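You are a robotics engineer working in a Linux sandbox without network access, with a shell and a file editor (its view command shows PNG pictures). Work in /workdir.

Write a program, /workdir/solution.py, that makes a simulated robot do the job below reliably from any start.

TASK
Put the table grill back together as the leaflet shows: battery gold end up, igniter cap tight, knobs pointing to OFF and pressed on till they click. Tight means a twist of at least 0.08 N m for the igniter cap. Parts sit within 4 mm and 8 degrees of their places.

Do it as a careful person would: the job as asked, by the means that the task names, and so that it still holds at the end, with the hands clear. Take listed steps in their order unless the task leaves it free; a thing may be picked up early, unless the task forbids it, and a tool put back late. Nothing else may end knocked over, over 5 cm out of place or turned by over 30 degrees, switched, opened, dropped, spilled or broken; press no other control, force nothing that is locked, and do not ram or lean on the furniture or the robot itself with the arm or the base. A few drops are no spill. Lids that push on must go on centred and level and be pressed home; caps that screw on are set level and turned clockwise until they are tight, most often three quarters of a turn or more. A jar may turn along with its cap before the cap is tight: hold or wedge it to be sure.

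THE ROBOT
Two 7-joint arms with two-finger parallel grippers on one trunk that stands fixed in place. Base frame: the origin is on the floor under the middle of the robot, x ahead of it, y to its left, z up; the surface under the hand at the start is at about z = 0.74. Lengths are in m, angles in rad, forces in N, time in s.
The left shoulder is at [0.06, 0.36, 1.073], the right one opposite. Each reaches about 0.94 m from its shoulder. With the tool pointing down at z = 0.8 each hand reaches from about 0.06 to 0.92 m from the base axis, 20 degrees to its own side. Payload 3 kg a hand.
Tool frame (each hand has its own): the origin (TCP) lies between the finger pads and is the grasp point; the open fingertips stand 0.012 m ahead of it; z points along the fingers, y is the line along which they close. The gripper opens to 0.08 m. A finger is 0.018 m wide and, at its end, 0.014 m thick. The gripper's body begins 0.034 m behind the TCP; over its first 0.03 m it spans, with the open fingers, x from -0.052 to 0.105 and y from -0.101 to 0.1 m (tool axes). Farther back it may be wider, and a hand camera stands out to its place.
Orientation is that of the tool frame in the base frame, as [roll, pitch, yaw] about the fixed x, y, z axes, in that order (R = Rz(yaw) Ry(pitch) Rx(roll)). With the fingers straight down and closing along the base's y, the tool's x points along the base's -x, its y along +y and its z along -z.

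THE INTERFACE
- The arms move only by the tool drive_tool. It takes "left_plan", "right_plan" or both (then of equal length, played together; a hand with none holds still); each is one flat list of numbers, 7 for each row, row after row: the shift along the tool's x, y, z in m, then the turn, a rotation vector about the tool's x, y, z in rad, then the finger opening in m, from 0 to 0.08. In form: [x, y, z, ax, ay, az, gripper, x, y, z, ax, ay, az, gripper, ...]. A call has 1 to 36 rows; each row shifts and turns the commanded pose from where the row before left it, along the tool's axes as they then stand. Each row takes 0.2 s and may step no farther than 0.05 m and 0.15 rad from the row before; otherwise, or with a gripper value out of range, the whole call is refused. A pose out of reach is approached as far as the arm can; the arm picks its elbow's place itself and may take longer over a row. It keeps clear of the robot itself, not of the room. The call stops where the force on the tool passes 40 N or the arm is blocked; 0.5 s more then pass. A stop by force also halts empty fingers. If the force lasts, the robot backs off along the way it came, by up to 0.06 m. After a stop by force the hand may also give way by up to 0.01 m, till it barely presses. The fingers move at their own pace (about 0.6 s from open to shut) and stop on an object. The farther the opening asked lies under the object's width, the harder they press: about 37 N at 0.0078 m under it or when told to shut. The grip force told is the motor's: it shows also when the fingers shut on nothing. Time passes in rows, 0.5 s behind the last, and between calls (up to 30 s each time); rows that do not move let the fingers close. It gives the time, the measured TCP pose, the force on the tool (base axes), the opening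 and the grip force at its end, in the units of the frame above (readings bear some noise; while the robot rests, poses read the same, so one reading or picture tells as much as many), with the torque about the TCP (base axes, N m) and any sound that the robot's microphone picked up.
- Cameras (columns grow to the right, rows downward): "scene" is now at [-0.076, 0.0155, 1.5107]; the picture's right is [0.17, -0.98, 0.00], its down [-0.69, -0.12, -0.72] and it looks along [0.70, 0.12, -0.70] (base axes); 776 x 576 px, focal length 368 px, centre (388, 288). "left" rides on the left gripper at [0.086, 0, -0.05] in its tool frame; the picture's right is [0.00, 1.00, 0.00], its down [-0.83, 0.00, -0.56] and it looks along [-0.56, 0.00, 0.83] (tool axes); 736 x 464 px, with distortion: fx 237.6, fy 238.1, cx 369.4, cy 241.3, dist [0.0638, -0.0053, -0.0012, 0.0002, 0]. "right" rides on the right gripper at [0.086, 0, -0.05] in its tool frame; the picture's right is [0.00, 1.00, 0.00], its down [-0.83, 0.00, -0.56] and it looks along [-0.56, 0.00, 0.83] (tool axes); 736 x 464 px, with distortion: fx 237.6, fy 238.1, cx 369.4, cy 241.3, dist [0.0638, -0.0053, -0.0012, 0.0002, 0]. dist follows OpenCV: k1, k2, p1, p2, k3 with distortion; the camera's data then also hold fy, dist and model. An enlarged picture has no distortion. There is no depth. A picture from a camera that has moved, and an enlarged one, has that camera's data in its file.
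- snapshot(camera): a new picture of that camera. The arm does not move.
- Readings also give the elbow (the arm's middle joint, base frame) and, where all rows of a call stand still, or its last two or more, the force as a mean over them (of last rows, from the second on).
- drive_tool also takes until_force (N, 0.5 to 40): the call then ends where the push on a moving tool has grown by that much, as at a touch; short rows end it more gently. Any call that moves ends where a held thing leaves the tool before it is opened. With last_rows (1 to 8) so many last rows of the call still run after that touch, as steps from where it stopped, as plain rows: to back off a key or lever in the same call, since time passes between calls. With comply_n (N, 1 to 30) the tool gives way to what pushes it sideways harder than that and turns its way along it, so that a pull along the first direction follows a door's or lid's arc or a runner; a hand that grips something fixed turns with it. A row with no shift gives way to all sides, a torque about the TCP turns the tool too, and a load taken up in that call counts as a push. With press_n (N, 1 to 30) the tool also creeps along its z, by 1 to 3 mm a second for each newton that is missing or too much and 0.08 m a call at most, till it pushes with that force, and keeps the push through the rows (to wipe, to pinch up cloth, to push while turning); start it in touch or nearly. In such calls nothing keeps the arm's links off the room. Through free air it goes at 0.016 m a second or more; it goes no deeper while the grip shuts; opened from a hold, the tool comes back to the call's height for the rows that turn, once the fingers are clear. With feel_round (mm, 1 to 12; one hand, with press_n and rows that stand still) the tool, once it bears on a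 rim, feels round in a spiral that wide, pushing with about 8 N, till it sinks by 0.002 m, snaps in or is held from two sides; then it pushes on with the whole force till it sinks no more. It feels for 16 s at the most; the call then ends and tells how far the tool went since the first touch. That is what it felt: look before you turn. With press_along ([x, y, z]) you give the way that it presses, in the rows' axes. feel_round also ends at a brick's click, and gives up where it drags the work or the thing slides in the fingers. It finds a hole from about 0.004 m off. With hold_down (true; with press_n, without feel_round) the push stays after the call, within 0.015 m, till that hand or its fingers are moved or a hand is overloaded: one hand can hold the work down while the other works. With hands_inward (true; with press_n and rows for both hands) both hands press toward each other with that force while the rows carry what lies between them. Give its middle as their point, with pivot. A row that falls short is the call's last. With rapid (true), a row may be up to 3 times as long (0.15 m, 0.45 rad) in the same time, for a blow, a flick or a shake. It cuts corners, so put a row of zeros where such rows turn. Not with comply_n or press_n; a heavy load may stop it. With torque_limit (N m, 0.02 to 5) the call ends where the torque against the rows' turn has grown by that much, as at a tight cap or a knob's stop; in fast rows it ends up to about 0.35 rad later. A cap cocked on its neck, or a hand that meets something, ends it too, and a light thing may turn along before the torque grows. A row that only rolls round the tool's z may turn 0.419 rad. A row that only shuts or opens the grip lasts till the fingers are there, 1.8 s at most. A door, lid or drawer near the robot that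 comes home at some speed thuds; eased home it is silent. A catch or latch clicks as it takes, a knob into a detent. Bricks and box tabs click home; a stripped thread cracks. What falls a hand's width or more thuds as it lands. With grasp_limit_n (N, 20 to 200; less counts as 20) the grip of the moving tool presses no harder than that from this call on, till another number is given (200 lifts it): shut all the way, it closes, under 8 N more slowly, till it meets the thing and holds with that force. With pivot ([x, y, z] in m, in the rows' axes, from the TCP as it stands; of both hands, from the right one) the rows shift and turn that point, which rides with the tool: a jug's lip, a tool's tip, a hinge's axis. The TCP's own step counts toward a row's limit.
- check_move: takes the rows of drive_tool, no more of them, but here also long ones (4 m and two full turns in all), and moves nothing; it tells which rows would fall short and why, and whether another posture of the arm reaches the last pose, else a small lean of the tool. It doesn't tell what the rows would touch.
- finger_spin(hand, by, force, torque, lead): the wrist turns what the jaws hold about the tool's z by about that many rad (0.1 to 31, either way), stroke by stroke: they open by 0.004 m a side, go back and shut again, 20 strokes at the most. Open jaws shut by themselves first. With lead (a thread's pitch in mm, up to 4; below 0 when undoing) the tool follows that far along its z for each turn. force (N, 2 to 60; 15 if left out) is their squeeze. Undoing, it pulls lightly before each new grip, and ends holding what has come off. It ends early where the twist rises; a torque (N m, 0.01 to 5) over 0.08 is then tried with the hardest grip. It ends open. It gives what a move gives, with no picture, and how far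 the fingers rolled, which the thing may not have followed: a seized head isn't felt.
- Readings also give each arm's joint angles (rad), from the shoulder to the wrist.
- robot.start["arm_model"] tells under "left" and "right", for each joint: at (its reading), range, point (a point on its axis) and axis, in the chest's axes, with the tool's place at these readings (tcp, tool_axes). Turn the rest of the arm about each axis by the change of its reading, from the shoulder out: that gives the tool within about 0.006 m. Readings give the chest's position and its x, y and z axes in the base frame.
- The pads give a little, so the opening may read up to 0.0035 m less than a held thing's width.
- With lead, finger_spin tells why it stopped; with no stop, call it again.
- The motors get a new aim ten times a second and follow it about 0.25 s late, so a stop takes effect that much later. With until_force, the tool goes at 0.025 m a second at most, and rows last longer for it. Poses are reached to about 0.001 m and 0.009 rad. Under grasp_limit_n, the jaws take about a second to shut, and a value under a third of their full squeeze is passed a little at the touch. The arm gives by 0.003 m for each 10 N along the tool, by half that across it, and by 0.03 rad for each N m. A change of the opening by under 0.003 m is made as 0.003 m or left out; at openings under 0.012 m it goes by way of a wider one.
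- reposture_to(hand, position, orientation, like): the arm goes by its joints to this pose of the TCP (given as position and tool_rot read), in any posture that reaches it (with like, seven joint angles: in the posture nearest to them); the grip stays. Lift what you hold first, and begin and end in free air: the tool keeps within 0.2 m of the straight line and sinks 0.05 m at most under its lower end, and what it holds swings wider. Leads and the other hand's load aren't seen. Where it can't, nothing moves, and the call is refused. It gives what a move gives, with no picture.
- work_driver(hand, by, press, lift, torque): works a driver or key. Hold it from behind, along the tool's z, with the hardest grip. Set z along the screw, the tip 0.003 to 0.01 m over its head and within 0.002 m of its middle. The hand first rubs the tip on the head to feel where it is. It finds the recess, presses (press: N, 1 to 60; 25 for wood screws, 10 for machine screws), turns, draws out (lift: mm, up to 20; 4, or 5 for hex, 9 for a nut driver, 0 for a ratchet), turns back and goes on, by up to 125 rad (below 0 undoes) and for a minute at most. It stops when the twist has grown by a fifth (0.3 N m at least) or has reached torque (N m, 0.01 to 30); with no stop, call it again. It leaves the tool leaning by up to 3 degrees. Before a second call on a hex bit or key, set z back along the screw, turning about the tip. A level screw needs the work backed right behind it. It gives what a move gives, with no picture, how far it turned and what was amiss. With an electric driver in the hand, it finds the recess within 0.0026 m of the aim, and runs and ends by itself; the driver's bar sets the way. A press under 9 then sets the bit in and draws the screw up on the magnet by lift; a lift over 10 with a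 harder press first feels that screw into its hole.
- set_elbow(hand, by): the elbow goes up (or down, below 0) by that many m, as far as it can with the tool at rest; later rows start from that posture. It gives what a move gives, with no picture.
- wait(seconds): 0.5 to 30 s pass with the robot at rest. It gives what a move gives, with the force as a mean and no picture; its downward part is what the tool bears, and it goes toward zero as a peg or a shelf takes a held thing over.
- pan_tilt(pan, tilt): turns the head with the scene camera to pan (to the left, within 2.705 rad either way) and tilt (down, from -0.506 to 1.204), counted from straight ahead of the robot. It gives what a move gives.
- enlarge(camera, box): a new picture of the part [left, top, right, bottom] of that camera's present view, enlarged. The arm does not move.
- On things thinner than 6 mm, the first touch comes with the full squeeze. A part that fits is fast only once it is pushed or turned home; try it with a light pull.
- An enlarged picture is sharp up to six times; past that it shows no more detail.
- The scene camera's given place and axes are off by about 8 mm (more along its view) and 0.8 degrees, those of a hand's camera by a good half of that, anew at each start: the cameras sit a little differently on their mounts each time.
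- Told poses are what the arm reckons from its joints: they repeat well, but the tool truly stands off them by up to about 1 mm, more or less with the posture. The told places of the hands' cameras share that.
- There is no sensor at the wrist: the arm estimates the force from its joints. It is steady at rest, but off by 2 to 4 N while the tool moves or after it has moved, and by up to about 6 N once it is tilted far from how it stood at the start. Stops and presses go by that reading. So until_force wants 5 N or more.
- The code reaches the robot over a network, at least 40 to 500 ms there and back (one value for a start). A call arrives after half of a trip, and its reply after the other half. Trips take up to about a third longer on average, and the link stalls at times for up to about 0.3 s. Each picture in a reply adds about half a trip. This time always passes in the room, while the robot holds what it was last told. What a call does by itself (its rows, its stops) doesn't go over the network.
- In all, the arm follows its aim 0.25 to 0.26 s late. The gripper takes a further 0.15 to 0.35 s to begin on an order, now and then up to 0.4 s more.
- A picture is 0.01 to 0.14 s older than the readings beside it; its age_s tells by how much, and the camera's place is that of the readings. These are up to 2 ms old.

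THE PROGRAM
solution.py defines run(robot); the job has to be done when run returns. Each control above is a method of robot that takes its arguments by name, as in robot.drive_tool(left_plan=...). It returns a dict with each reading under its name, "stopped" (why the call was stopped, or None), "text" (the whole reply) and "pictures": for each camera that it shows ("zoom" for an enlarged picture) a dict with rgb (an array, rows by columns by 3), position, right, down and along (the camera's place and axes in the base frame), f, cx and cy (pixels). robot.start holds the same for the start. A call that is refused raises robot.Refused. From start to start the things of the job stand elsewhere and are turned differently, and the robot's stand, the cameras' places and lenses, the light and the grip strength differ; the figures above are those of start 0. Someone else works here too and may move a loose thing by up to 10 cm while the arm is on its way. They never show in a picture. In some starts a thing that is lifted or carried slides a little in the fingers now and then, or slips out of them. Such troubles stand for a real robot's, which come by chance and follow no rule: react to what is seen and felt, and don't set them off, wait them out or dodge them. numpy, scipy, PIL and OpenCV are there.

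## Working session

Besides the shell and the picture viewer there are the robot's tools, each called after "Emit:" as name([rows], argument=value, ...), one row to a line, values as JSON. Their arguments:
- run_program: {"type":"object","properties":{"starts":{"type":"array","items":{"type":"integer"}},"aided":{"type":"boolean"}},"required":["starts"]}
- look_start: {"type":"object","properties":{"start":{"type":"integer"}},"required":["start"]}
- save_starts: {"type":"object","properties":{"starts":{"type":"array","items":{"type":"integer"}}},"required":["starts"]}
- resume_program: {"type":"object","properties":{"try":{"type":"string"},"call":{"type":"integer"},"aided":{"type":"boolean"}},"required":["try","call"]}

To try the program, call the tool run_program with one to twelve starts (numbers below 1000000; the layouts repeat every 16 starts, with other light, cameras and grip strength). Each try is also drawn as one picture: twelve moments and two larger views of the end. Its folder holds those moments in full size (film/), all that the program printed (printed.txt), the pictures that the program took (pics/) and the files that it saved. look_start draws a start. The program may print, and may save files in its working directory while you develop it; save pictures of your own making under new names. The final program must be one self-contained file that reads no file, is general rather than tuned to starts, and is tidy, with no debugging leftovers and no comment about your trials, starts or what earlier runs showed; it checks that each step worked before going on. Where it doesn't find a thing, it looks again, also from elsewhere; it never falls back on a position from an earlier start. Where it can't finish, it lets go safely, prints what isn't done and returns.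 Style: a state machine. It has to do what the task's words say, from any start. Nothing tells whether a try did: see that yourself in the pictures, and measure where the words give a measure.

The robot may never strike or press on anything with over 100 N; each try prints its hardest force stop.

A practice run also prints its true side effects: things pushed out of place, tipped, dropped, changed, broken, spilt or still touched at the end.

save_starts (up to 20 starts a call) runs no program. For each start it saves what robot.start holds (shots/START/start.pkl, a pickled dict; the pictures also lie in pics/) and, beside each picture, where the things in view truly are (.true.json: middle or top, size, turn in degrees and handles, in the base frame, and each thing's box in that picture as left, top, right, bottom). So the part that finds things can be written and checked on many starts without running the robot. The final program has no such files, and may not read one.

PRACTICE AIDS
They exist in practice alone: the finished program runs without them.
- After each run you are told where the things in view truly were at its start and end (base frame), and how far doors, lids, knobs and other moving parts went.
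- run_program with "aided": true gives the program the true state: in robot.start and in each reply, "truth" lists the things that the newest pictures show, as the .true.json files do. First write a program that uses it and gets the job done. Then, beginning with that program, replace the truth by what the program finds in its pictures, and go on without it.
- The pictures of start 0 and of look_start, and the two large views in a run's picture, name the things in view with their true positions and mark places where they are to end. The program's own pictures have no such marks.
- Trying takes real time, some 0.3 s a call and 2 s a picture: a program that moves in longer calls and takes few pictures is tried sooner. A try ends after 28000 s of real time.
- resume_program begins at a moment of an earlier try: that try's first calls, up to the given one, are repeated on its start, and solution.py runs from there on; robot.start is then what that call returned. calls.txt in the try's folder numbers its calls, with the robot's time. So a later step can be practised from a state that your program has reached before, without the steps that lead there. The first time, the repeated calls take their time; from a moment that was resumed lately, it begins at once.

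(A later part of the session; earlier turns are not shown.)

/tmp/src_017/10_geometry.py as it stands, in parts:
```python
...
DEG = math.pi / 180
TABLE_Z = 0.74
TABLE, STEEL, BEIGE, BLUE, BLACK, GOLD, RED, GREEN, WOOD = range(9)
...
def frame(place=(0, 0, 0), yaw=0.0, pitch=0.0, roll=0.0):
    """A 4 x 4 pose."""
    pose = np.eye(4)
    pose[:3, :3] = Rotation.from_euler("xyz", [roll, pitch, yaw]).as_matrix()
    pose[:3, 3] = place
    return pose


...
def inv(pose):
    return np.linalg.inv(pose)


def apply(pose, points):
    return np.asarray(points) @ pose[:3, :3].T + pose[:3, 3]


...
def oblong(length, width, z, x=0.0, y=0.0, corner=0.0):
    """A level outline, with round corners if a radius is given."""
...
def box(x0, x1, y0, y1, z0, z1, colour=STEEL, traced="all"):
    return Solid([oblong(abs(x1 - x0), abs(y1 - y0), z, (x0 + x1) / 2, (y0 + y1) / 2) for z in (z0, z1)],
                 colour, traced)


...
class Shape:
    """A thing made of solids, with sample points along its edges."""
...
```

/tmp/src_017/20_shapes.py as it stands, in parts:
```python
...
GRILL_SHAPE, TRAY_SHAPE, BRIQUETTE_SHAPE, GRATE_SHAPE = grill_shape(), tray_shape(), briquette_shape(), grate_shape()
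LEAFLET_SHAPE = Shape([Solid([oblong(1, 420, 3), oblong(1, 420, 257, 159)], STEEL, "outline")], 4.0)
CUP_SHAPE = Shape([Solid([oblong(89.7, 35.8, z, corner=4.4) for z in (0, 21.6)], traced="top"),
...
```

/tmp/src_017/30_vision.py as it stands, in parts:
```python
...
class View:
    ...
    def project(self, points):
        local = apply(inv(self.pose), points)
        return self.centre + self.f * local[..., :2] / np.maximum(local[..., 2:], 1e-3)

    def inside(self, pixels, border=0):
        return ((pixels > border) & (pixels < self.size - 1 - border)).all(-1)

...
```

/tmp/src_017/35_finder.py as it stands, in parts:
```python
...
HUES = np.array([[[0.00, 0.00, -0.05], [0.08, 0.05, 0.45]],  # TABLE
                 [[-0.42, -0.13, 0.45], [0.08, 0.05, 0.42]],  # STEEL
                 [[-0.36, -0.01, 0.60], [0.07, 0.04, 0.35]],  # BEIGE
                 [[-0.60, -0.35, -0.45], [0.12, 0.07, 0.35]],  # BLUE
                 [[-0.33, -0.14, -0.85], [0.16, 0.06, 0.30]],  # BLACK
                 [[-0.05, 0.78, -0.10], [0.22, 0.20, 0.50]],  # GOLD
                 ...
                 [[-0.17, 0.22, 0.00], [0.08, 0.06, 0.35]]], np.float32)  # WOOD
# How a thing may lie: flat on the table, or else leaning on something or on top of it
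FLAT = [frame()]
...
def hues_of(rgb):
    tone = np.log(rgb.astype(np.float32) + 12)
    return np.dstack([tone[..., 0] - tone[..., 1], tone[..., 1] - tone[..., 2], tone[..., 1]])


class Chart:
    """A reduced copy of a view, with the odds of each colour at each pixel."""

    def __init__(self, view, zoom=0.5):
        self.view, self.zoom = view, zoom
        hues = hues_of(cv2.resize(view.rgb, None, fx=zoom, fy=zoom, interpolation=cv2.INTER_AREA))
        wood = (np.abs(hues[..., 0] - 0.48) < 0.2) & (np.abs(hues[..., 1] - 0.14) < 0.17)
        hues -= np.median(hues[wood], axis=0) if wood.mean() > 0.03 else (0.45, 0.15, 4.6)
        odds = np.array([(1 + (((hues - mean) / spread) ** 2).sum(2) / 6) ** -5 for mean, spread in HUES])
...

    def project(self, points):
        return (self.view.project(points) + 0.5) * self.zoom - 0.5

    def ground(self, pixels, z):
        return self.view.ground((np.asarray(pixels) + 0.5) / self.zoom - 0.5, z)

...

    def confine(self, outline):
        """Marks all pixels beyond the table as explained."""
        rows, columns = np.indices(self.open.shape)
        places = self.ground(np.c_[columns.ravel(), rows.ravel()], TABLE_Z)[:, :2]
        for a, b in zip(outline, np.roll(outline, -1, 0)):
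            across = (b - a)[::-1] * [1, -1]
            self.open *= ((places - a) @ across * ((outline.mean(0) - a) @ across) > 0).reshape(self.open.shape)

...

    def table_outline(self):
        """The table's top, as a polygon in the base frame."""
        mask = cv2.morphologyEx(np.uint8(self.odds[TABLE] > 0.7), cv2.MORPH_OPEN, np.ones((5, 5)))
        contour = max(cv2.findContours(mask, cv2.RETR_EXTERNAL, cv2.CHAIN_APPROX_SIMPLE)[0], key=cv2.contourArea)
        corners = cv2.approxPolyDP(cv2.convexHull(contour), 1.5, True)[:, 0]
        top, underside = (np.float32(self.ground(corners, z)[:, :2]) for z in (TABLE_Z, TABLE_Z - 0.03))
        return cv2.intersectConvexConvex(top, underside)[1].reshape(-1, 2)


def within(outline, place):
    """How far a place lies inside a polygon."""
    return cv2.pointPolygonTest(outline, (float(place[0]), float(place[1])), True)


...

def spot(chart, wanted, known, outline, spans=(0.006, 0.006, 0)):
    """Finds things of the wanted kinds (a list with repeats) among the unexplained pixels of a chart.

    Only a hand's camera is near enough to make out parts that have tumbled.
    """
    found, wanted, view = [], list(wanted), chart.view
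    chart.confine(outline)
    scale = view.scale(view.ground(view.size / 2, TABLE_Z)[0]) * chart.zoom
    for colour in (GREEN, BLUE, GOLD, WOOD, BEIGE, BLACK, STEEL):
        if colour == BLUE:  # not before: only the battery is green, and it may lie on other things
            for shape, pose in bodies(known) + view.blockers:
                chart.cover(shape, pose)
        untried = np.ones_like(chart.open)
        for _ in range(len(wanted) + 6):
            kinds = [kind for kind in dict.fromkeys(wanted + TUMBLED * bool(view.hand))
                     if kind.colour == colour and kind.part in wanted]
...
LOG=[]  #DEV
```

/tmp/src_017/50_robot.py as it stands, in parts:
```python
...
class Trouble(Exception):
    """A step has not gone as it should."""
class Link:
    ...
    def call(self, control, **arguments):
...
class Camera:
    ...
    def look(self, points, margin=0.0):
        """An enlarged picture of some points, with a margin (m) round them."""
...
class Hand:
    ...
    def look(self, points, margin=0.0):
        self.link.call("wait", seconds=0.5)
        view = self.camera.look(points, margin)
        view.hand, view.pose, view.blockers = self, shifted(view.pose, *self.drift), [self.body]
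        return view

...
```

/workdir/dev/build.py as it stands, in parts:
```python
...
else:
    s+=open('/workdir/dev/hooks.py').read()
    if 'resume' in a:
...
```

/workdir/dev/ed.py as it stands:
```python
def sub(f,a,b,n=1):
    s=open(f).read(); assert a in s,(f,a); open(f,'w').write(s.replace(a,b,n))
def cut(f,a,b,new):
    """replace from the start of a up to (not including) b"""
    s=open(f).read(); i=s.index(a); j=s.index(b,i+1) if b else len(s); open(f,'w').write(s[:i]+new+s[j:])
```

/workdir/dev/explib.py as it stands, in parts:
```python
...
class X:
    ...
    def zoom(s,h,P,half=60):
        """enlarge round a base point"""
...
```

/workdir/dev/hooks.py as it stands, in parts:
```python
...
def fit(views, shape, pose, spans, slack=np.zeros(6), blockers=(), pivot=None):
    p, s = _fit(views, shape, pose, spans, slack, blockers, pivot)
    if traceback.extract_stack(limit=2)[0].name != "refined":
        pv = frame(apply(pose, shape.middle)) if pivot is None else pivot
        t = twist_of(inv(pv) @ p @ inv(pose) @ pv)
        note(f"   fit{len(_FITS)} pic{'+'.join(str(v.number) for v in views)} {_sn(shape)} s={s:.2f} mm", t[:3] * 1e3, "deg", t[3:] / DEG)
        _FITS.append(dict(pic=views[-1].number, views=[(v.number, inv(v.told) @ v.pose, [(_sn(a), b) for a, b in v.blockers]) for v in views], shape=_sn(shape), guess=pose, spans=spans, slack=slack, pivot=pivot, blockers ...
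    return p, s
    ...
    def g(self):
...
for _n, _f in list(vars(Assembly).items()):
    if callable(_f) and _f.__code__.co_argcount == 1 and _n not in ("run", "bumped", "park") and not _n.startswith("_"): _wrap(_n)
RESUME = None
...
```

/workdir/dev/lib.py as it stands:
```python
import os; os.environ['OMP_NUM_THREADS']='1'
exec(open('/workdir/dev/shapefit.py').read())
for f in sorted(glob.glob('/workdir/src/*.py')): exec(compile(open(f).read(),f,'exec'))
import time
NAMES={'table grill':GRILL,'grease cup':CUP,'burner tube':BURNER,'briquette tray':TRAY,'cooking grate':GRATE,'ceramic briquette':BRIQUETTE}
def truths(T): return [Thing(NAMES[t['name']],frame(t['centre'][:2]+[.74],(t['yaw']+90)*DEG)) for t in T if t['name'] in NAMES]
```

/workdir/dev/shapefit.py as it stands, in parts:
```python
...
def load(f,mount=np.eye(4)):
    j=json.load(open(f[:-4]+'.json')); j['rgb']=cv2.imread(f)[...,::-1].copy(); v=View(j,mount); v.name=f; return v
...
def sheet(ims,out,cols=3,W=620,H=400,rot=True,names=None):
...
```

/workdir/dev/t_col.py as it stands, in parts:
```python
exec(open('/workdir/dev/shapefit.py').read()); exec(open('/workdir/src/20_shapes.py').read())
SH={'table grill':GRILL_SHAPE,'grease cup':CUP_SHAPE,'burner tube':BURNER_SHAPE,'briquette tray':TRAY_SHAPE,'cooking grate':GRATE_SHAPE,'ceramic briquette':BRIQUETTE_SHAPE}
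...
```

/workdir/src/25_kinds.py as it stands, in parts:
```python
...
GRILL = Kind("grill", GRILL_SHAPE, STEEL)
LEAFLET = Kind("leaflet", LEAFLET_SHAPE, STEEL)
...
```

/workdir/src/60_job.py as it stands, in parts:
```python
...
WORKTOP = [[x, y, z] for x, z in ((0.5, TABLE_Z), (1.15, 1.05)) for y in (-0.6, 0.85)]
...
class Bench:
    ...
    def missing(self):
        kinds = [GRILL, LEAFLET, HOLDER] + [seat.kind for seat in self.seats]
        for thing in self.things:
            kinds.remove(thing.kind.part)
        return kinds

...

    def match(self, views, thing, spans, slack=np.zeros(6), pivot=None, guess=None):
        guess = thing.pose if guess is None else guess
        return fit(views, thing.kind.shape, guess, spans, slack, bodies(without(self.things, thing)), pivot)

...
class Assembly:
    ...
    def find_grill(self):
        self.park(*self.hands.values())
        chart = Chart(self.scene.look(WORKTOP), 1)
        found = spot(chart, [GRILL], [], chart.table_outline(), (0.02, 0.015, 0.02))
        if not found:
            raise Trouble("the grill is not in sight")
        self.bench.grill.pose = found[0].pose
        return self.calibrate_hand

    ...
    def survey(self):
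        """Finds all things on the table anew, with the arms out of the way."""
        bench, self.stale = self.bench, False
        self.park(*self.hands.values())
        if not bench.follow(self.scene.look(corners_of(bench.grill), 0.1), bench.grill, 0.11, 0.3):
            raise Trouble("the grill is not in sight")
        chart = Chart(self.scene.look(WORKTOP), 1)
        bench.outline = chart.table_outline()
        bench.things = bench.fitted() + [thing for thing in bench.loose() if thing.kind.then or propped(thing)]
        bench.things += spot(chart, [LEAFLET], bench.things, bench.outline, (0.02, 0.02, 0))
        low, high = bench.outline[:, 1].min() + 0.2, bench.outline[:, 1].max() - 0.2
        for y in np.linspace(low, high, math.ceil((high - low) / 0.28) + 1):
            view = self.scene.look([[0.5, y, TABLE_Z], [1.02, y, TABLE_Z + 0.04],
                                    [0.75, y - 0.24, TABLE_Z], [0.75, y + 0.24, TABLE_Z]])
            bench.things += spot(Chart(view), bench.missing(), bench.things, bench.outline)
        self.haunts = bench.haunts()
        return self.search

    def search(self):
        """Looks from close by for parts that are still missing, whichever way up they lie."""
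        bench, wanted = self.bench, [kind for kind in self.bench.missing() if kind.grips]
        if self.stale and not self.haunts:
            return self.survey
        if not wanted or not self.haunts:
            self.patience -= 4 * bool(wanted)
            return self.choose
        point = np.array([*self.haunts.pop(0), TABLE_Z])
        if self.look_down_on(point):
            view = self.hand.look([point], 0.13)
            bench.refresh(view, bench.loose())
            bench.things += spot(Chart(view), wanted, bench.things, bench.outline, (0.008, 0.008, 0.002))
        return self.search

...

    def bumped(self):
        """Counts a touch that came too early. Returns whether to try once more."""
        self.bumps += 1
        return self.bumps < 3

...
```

```bash
cd /workdir; cat > /tmp/a.py <<'E'
exec(open('/workdir/dev/rl.py').read())
import re
ims=[];names=[]
for d in sorted(glob.glob('runs/018_*')):
    L=open(d+'/log.txt').read(); m=re.search(r'SURVEY after call.*?fit\d+ pic(\d+)',L,re.S)
    pics=sorted(glob.glob(d+'/pics/*zoom.png'),key=lambda f:int(f.split('/')[-1].split('_')[0]))
    v=load(pics[int(m[1])]); c=Chart(v,1); o=c.table_outline(); im=v.rgb[...,::-1].copy()
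    cv2.polylines(im,[np.int32(v.project(np.c_[o,np.full(len(o),.74)]))],True,(0,255,0),2); ims.append(im); names.append(d[-2:])
    print(d[-2:],o.round(3).tolist())
sheet(ims,'pics/t.png',4,440,327,rot=False,names=names)
E
python3 /tmp/a.py | sed -E 's/([0-9]\.[0-9]{3})[0-9]+/\1/g'
```

```text
40 [[0.541, 0.717], [1.177, 0.746], [1.264, 0.744], [1.315, -0.472], [0.597, -0.495], [0.583, -0.490], [0.537, 0.686], [0.537, 0.714]]
41 [[0.476, 0.764], [0.941, 0.814], [1.180, 0.830], [1.297, -0.333], [1.289, -0.354], [0.661, -0.416], [0.603, -0.421], [0.591, -0.419], [0.584, -0.384], [0.476, 0.732], [0.476, 0.763]]
42 [[0.462, 0.799], [0.773, 0.841], [1.277, -0.186], [1.263, -0.319], [0.675, -0.402], [0.630, -0.404], [0.328, 0.252], [0.324, 0.268], [0.451, 0.787]]
43 [[0.614, 0.690], [1.156, 0.666], [1.345, 0.651], [1.268, -0.570], [1.258, -0.577], [0.602, -0.535], [0.547, -0.531], [0.532, -0.526], [0.601, 0.637], [0.607, 0.688]]
44 [[0.546, 0.721], [1.258, 0.750], [1.312, -0.458], [1.235, -0.469], [0.620, -0.490], [0.587, -0.486], [0.583, -0.460], [0.537, 0.689], [0.538, 0.714]]
45 [[0.547, 0.703], [1.263, 0.758], [1.360, -0.446], [1.256, -0.458], [0.666, -0.495], [0.634, -0.490], [0.545, 0.672], [0.546, 0.702]]
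46 [[0.481, 0.777], [0.935, 0.833], [1.182, 0.855], [1.324, -0.328], [1.207, -0.347], [0.621, -0.405], [0.611, -0.404], [0.609, -0.400], [0.481, 0.742], [0.479, 0.776]]
47 [[0.565, 0.675], [1.243, 0.633], [1.212, -0.538], [1.136, -0.540], [0.537, -0.514], [0.514, -0.509], [0.513, -0.495], [0.558, 0.642], [0.560, 0.671]]
48 [[0.509, 0.749], [1.067, 0.791], [1.226, 0.796], [1.302, -0.402], [1.286, -0.407], [0.634, -0.449], [0.587, -0.448], [0.507, 0.712], [0.508, 0.748]]
49 [[0.497, 0.754], [1.222, 0.824], [1.333, -0.328], [1.307, -0.400], [0.637, -0.451], [0.603, -0.451], [0.597, -0.407], [0.493, 0.75]]
50 [[0.632, 0.647], [1.345, 0.597], [1.281, -0.605], [1.167, -0.603], [0.587, -0.555], [0.550, -0.546], [0.550, -0.527], [0.625, 0.606], [0.629, 0.646]]
51 [[0.505, 0.726], [1.184, 0.748], [1.235, -0.354], [1.230, -0.412], [0.579, -0.446], [0.550, -0.442], [0.504, 0.586], [0.5, 0.721]]
```

View /workdir/pics/t.png

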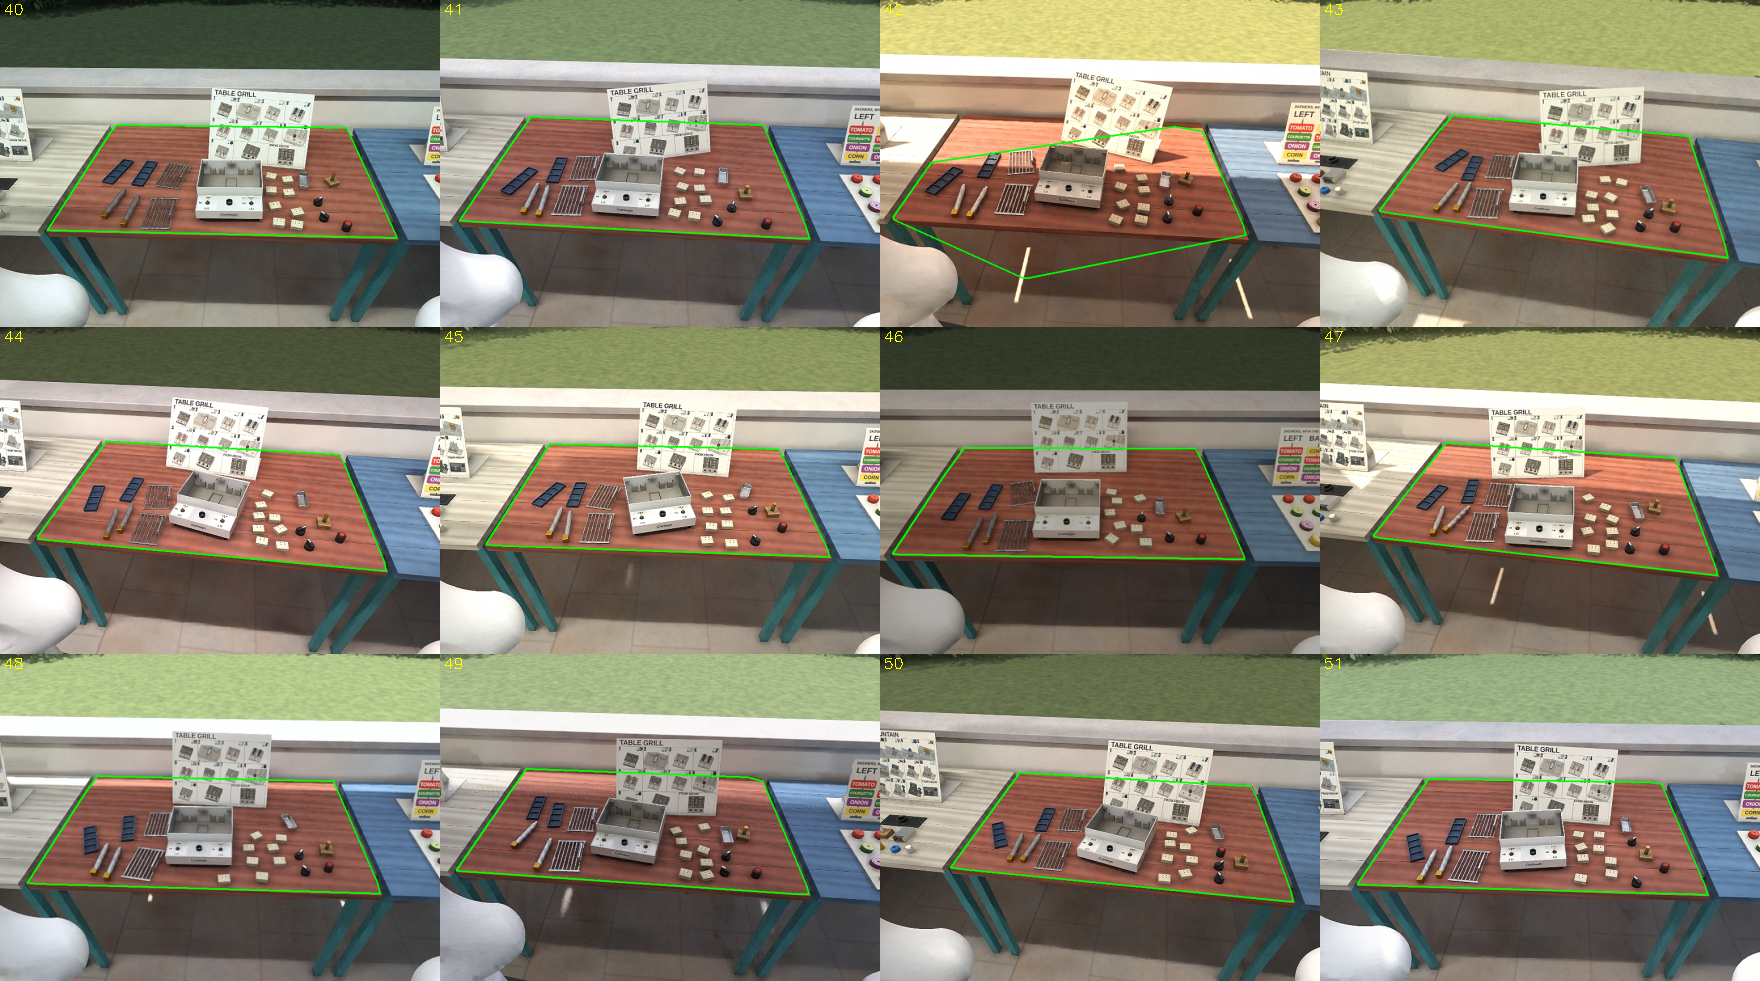

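```bash
cd /workdir; cat > /tmp/e.py <<'E'
exec(open('/workdir/dev/ed.py').read())
J='/workdir/src/60_job.py'; F='/workdir/src/35_finder.py'
cut(F,'class Chart:','    def project(self','''def table_outline(view):
    """The corners of the table's top: the oblong of its size that is reddest against what lies round it."""
    cell, rim, middle = 0.005, 12, view.ground(view.size / 2, TABLE_Z)[0]
    redness = np.clip(hues_of(view.rgb) @ np.float32([1, -1, 0]), -0.1, 0.4)
    template = np.pad(np.ones(np.rint((TABLE_SIZE + [TABLE_FRONT, 0]) / cell).astype(int), np.float32), rim)
    grid, fits = np.dstack([*np.mgrid[-0.7:0.9:cell, -1.1:1.1:cell], np.zeros((320, 440))]), []
    for yaw in np.arange(-25, 25.1, 0.5) * DEG:
        pixels = np.float32(view.project(apply(frame(middle, yaw), grid)))
        plan = cv2.remap(redness, pixels, None, cv2.INTER_LINEAR, borderMode=cv2.BORDER_REPLICATE)
        _, score, _, (column, row) = cv2.minMaxLoc(cv2.matchTemplate(plan, template, cv2.TM_CCOEFF_NORMED))
        corners = oblong(*TABLE_SIZE, 0, *grid[row + rim, column + rim, :2] + TABLE_SIZE / 2 + [TABLE_FRONT, 0])
        fits.append((score, np.float32(apply(frame(middle, yaw), corners)[:, :2])))
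    score, outline = max(fits, key=lambda found: found[0])
    LOG.append(f"table {score:.2f}")  #DEV
    return outline if score > 0.35 else None


class Chart:
    """A reduced copy of a view, with the odds of each colour at each pixel, and the unexplained part of the table."""

    def __init__(self, view, outline, zoom=0.5):
        self.view, self.zoom = view, zoom
        hues = hues_of(cv2.resize(view.rgb, None, fx=zoom, fy=zoom, interpolation=cv2.INTER_AREA))
        places = self.ground(np.indices(hues.shape[:2])[::-1].reshape(2, -1).T, TABLE_Z)[:, :2]
        shares = (places - outline[0]) @ inv(outline[[1, 3]] - outline[0])
        self.open = np.float32((np.abs(shares - 0.5) < 0.5).all(1).reshape(hues.shape[:2]))
        samples = hues[self.open >= self.open.max()]
        redness = samples[:, 0] - samples[:, 1]
        hues -= np.median(samples[redness > np.percentile(redness, 85) - 0.15], axis=0)
        odds = np.array([(1 + (((hues - mean) / spread) ** 2).sum(2) / 6) ** -5 for mean, spread in HUES])
        self.odds = odds / (odds.sum(0) + 2e-5)

''')
cut(F,'    def confine(self','    def match(self','')
cut(F,'\n    def table_outline(self','\n\ndef within','')
sub(F,'def spot(chart, wanted, known, outline, spans','def spot(chart, wanted, known, spans')
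sub(F,'    chart.confine(outline)\n','')
sub(F,'# How a thing may lie','''TABLE_SIZE = np.array([0.7, 1.2])
TABLE_FRONT = 0.025  # by so much its front face makes the table look deeper
# How a thing may lie''')
sub(J,'''        chart = Chart(self.scene.look(WORKTOP), 1)
        found = spot(chart, [GRILL], [], chart.table_outline(), (0.02, 0.015, 0.02))''','''        found = spot(self.chart_table(), [GRILL], [], (0.02, 0.015, 0.02))''')
sub(J,'''        chart = Chart(self.scene.look(WORKTOP), 1)
        bench.outline = chart.table_outline()
''','')
sub(J,'spot(chart, [LEAFLET], bench.things, bench.outline, (0.02','spot(self.chart_table(), [LEAFLET], bench.things, (0.02')
sub(J,'spot(Chart(view), bench.missing(), bench.things, bench.outline)','spot(Chart(view, bench.outline), bench.missing(), bench.things)')
sub(J,'spot(Chart(view), wanted, bench.things, bench.outline, (','spot(Chart(view, bench.outline), wanted, bench.things, (')
sub(J,'''    def bumped(self):''','''    def chart_table(self):
        view = self.scene.look(WORKTOP)
        if (outline := table_outline(view)) is None:
            raise Trouble("the table is not in sight")
        self.bench.outline = outline
        return Chart(view, outline, 1)

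    def bumped(self):''')
sub('/workdir/dev/hooks.py','"bumped", "park")','"bumped", "park", "chart_table")')
E
python3 /tmp/e.py; cat > /tmp/a.py <<'E'
exec(open('/workdir/dev/rl.py').read())
import re
ims=[];names=[]
for d in sorted(glob.glob('runs/01[3478]_*')):
    L=open(d+'/log.txt').read(); m=re.search(r'SURVEY after call.*?fit\d+ pic(\d+)',L,re.S)
    pics=sorted(glob.glob(d+'/pics/*zoom.png'),key=lambda f:int(f.split('/')[-1].split('_')[0]))
    try: st=pickle.load(open(d+'/dev.pkl','rb'))['states'][0]; mt=st['mounts']['scene']
    except: st=None; mt=np.eye(4)
    t=time.time(); v=load(pics[int(m[1])],mt); o=table_outline(v); t=time.time()-t; im=v.rgb[...,::-1].copy()
    cv2.polylines(im,[np.int32(8*v.project(np.c_[o,np.full(len(o),.74)]))],True,(0,255,0),1,cv2.LINE_AA,3)
    if d[-2:] in('42','47','46','43'): ims.append(im); names.append(d[-2:])
    print(d[-2:],LOG.pop()[6:],st and [round(1e3*within(st['outline'],p)) for p in (o+np.roll(o,1,0))/2],end=' | ')
print(t)
sheet(ims,'pics/t.png',2,776,576,rot=False,names=names)
E
python3 /tmp/a.py
```

```text
t0 0.53 [7, -1, 2, 2] | t1 0.51 [1, 1, 5, 0] | 10 0.50 [2, 0, 7, 2] | 11 0.51 [5, -1, 2, 2] | 12 0.53 [-1, -6, 4, 0] | 13 0.54 [3, -2, 2, 0] | t2 0.47 [5, 0, 2, 4] | t3 0.52 [-3, -12, 4, -1] | t5 0.48 [3, 0, 3, -1] | t6 0.54 [7, -5, 3, -1] | t8 0.47 [5, -7, 7, 5] | t9 0.51 [2, -6, 7, 1] | 17 0.51 [3, -6, 4, -2] | 18 0.51 [6, -2, 0, -1] | 19 0.51 [6, -2, 4, 1] | 21 0.50 [6, -8, 3, 4] | 22 0.52 [5, -3, 3, 6] | 24 0.52 [2, -6, 5, 0] | 25 0.52 [3, -4, 5, 4] | 26 0.53 [5, -3, 4, 1] | 28 0.52 [5, -6, 7, 7] | 29 0.47 [3, 2, -7, 1] | 30 0.55 [4, -8, 3, 3] | 31 0.51 [5, -4, 4, 4] | 32 0.54 [3, -2, 3, 3] | 33 0.52 [5, 0, 2, 1] | 34 0.53 [5, -2, 4, 3] | 35 0.50 [0, -6, 5, 6] | 36 0.48 [6, -3, 5, 5] | 37 0.50 [4, -6, 6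, 3] | 38 0.49 [3, -1, 2, 3] | 39 0.53 [3, -2, 3, 2] | 40 0.50 [7, -4, 1, 1] | 41 0.53 [6, -6, 1, 0] | Traceback (most recent call last):
  File "/tmp/a.py", line 10, in <module>
    cv2.polylines(im,[np.int32(8*v.project(np.c_[o,np.full(len(o),.74)]))],True,(0,255,0),1,cv2.LINE_AA,3)
                                                           ~~~^^^
TypeError: object of type 'NoneType' has no len()
```

View /workdir/pics/t.png

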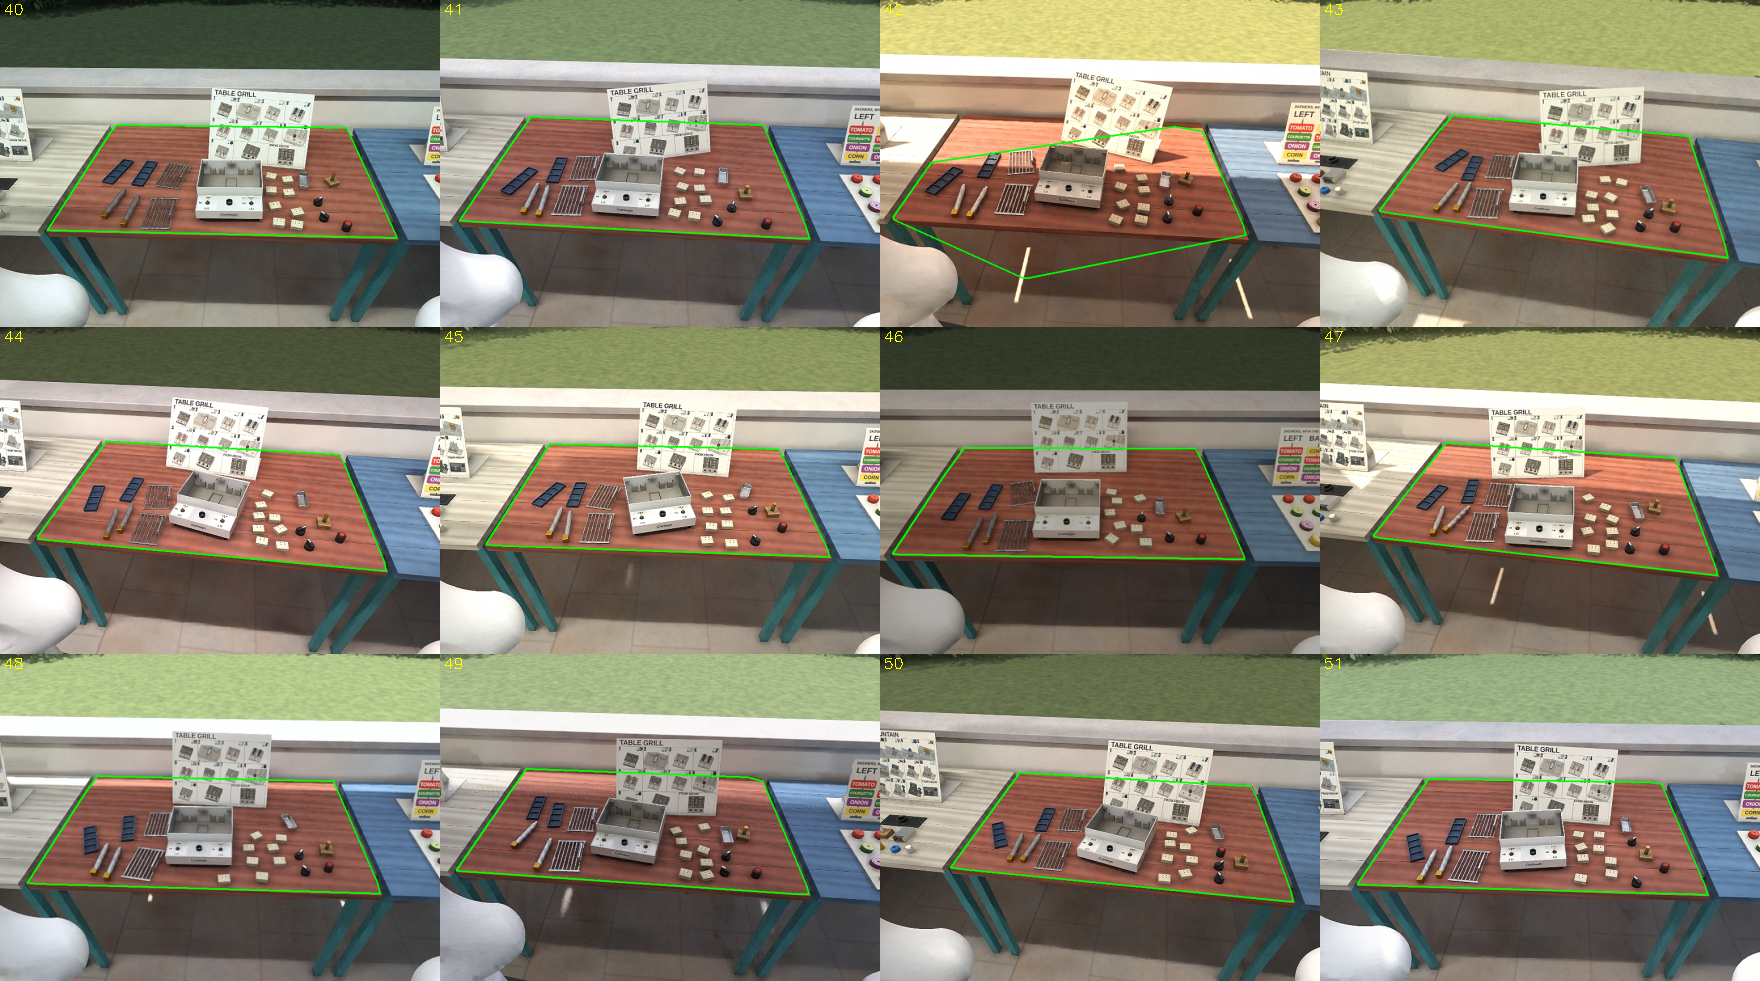

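```bash
cd /workdir; cat > /tmp/b.py <<'E'
exec(open('/workdir/dev/rl.py').read())
import re
np.set_printoptions(precision=2)
for d in sorted(glob.glob('runs/018_*')):
    L=open(d+'/log.txt').read(); m=re.search(r'SURVEY after call.*?fit\d+ pic(\d+)',L,re.S)
    pics=sorted(glob.glob(d+'/pics/*zoom.png'),key=lambda f:int(f.split('/')[-1].split('_')[0])); v=load(pics[int(m[1])]); h=hues_of(v.rgb)
    def med(x0,x1,y0,y1):
        p=v.project(np.array([[x,y,.74] for x in np.linspace(x0,x1,20) for y in np.linspace(y0,y1,40)])).astype(int); p=p[v.inside(p)]; return np.median(h[p[:,1],p[:,0]],axis=0)
    print(d[-2:],'table',med(.62,.9,-.38,.6),'back',med(1.05,1.15,-.35,-.2),'floor',med(.38,.46,-.2,.5),'left',med(.7,1,.85,.9))
E
python3 /tmp/b.py
```

```text
40 table [0.32 0.16 4.71] back [0.41 0.19 4.57] floor [0.07 0.09 4.37] left [-0.01  0.1   5.39]
41 table [0.37 0.1  4.66] back [0.43 0.12 4.62] floor [0.09 0.05 4.39] left [0.02 0.05 5.34]
42 table [0.45 0.22 4.5 ] back [0.45 0.28 5.12] floor [0.28 0.2  4.3 ] left [0.24 0.2  4.88]
43 table [0.37 0.18 4.69] back [0.03 0.13 4.9 ] floor [0.12 0.15 4.5 ] left [0.03 0.13 5.37]
44 table [0.43 0.14 4.77] back [0.49 0.17 4.72] floor [0.18 0.09 4.38] left [0.05 0.08 5.46]
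45 table [0.41 0.17 4.8 ] back [0.46 0.19 4.74] floor [0.14 0.12 4.47] left [0.04 0.11 5.48]
46 table [0.43 0.2  4.43] back [0.49 0.23 4.36] floor [0.16 0.11 4.06] left [0.06 0.13 5.1 ]
47 table [0.38 0.17 4.67] back [0.47 0.24 5.04] floor [0.19 0.14 4.37] left [0.05 0.11 5.38]
48 table [0.38 0.1  4.57] back [0.42 0.11 4.55] floor [0.1  0.05 4.34] left [0.01 0.04 5.27]
49 table [0.37 0.08 4.44] back [0.42 0.09 4.61] floor [0.09 0.03 4.26] left [0.03 0.03 5.18]
50 table [0.41 0.15 4.62] back [0.04 0.07 5.33] floor [0.12 0.09 4.33] left [0.04 0.09 5.24]
51 table [0.39 0.1  4.7 ] back [0.43 0.1  4.65] floor [0.09 0.03 4.39] left [0.02 0.05 5.37]
```

```bash
cd /workdir; python3 - <<'E'
exec(open('/workdir/dev/ed.py').read())
F='/workdir/src/35_finder.py'
sub(F,'''    redness = np.clip(hues_of(view.rgb) @ np.float32([1, -1, 0]), -0.1, 0.4)
''','''    redness = hues_of(view.rgb) @ [1, -0.7, 0]
    redness = np.float32(np.clip(redness, *np.percentile(redness, [55, 88])))
''')
sub(F,'score > 0.35 else None','score > 0.25 else None')
E
sed -i "s/runs\/01\[3478\]_/runs\/01[78]_/" /tmp/a.py; python3 /tmp/a.py
```

```text
32 0.54 [3, -2, 3, 3] | 33 0.52 [5, 0, 2, 1] | 34 0.51 [5, -2, 4, 3] | 35 0.50 [0, -6, 5, 6] | 36 0.49 [6, -3, 5, 5] | 37 0.50 [4, -6, 6, 3] | 38 0.50 [3, -1, 2, 3] | 39 0.53 [3, -2, 3, 2] | 40 0.51 [7, -4, 1, 1] | 41 0.53 [1, -6, 6, 0] | 42 0.37 None | 43 0.52 [1, -1, 5, 0] | 44 0.54 [6, -7, 2, 3] | 45 0.53 [3, -8, 4, 5] | 46 0.54 [2, 1, 3, 1] | 47 0.50 [4, -8, 4, 3] | 48 0.54 [4, -6, 3, 4] | 49 0.50 [5, -6, 5, 4] | 50 0.51 [4, -8, 5, 4] | 51 0.52 [6, -6, 2, -2] | 0.7803823947906494
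```

View /workdir/pics/t.png

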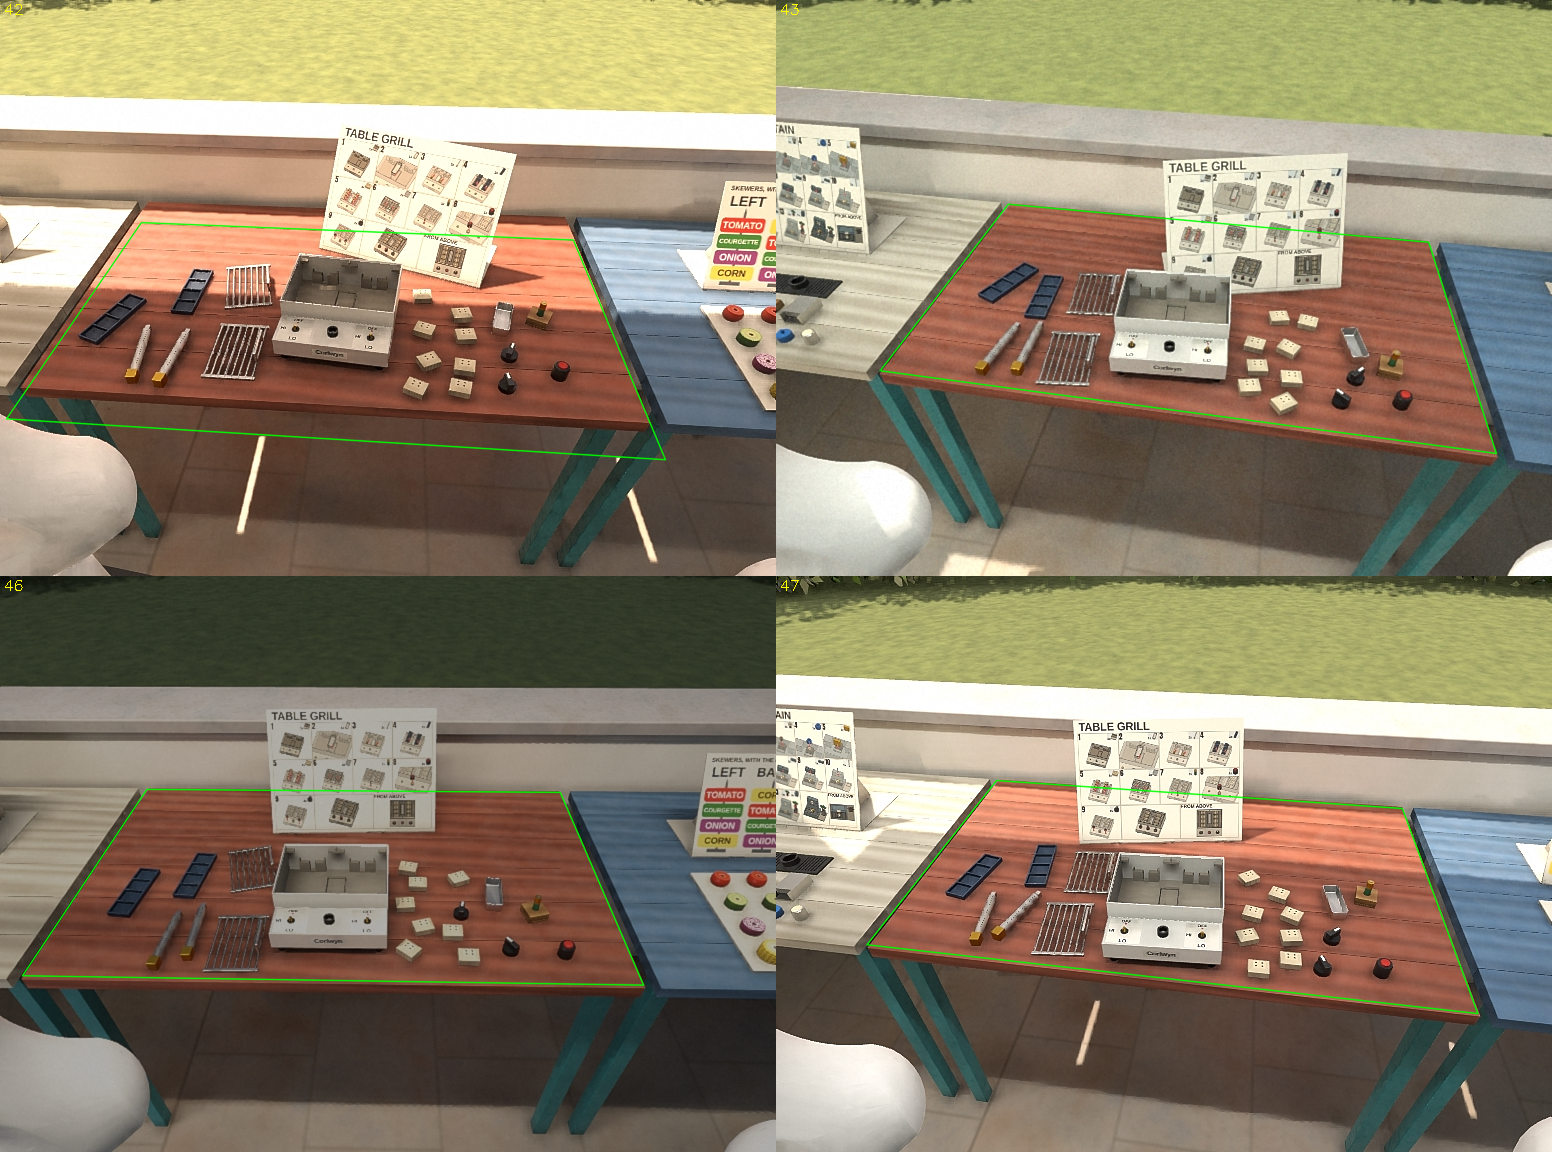

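```bash
cd /workdir; python3 - <<'E'
exec(open('/workdir/dev/ed.py').read())
F='/workdir/src/35_finder.py'
cut(F,'def table_outline','\n\nclass Chart','''def table_outline(view):
    """The corners of the table's top, or None: an oblong of its size, redder just inside than just outside."""
    cell, rim, middle = 0.005, 4, view.ground(view.size / 2, TABLE_Z)[0]
    redness = hues_of(view.rgb) @ [1, -0.7, 0]
    redness = np.float32(np.maximum(redness, np.percentile(redness, 35)))
    top = np.pad(np.ones(np.rint(2 * TABLE_SHAPE.high[:2] / cell).astype(int) + [5, 0], np.float32), rim)
    band = top - cv2.blur(top, (2 * rim + 1,) * 2, borderType=cv2.BORDER_CONSTANT)
    grid, guesses = np.mgrid[-0.7:0.9:cell, -1.1:1.1:cell, :1][..., 0].transpose(1, 2, 0), []
    for yaw in np.arange(-25, 26) * DEG:
        places = apply(frame(middle, yaw), grid)
        plan = cv2.remap(redness, np.float32(view.project(places)), None, cv2.INTER_LINEAR,
                         borderMode=cv2.BORDER_REPLICATE)
        _, score, _, (column, row) = cv2.minMaxLoc(cv2.filter2D(plan, -1, band))
        guesses.append((score, frame(places[row, column] + [0.012, 0, 0], yaw)))
    pose, support = fit([view], TABLE_SHAPE, max(guesses, key=lambda guess: guess[0])[1], [0.02, 0.02, 0.02, 0, 0, 0.02],
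                        [0, 0, 0, 0.02, 0.02, 0])
    LOG.append(f"table {max(g[0] for g in guesses):.0f} {support:.2f} {(pose - max(guesses, key=lambda guess: guess[0])[1])[:3, 3].round(3) * 1e3}")  #DEV
    corners = view.ground(view.project(apply(pose, TABLE_SHAPE.corners[4:])), TABLE_Z)
    return np.float32(corners[:, :2]) if support > 0.1 else None
''')
cut(F,'TABLE_SIZE =','# How a thing','')
sub('/workdir/src/20_shapes.py','LEAFLET_SHAPE =','TABLE_SHAPE = Shape([box(-350, 350, -600, 600, -30, 0, TABLE)], 6.0)\nLEAFLET_SHAPE =')
E
python3 /tmp/a.py
```

```text
32 171 0.89 [-0. -1.  1.] [-5, -1, -4, 1] | 33 169 0.90 [ 1. -0.  1.] [-5, 0, -4, -1] | 34 177 0.84 [-0. -1.  1.] [-3, -3, -3, 2] | 35 172 0.82 [-1. -0. -0.] [-7, -4, -4, 4] | 36 161 0.90 [-21.   7.  17.] [-2, -26, -3, 0] | 37 170 0.86 [-0. -1.  0.] [-4, -5, -2, 2] | 38 163 0.84 [-1. -1.  0.] [-6, 0, -4, 2] | 39 178 0.85 [ 0. -1.  1.] [-4, -4, -3, 1] | 40 168 0.86 [ 0. -0.  1.] [-2, -6, -5, 0] | 41 182 0.89 [-1. -0. -1.] [-2, -5, -3, 0] | 42 83 0.86 [-13.  12.  13.] None | 43 174 0.87 [-1. -1.  0.] [-4, -2, -3, 1] | 44 170 0.85 [-19. -21.  16.] [-3, -1, -2, -29] | 45 170 0.89 [-0. -1.  1.] [-5, -7, -3, 3] | 46 167 0.89 [-0. -0.  0.] [-4, 1, -5, 0] | 47 160 0.87 [-0. -1.  1.] [-4, -8, -3, 2] | 48 170 0.86 [-0. -1.  1.] [-4, -4, -4, 1] | 49 161 0.94 [-21.   7.  18.] [-3, -31, -3, 1] | 50 182 0.84 [-0. -1.  1.] [-4, -8, -2, 3] | 51 165 0.86 [ 0. -0.  1.] [-1, -9, -3, 0] | 0.7043213844299316
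```

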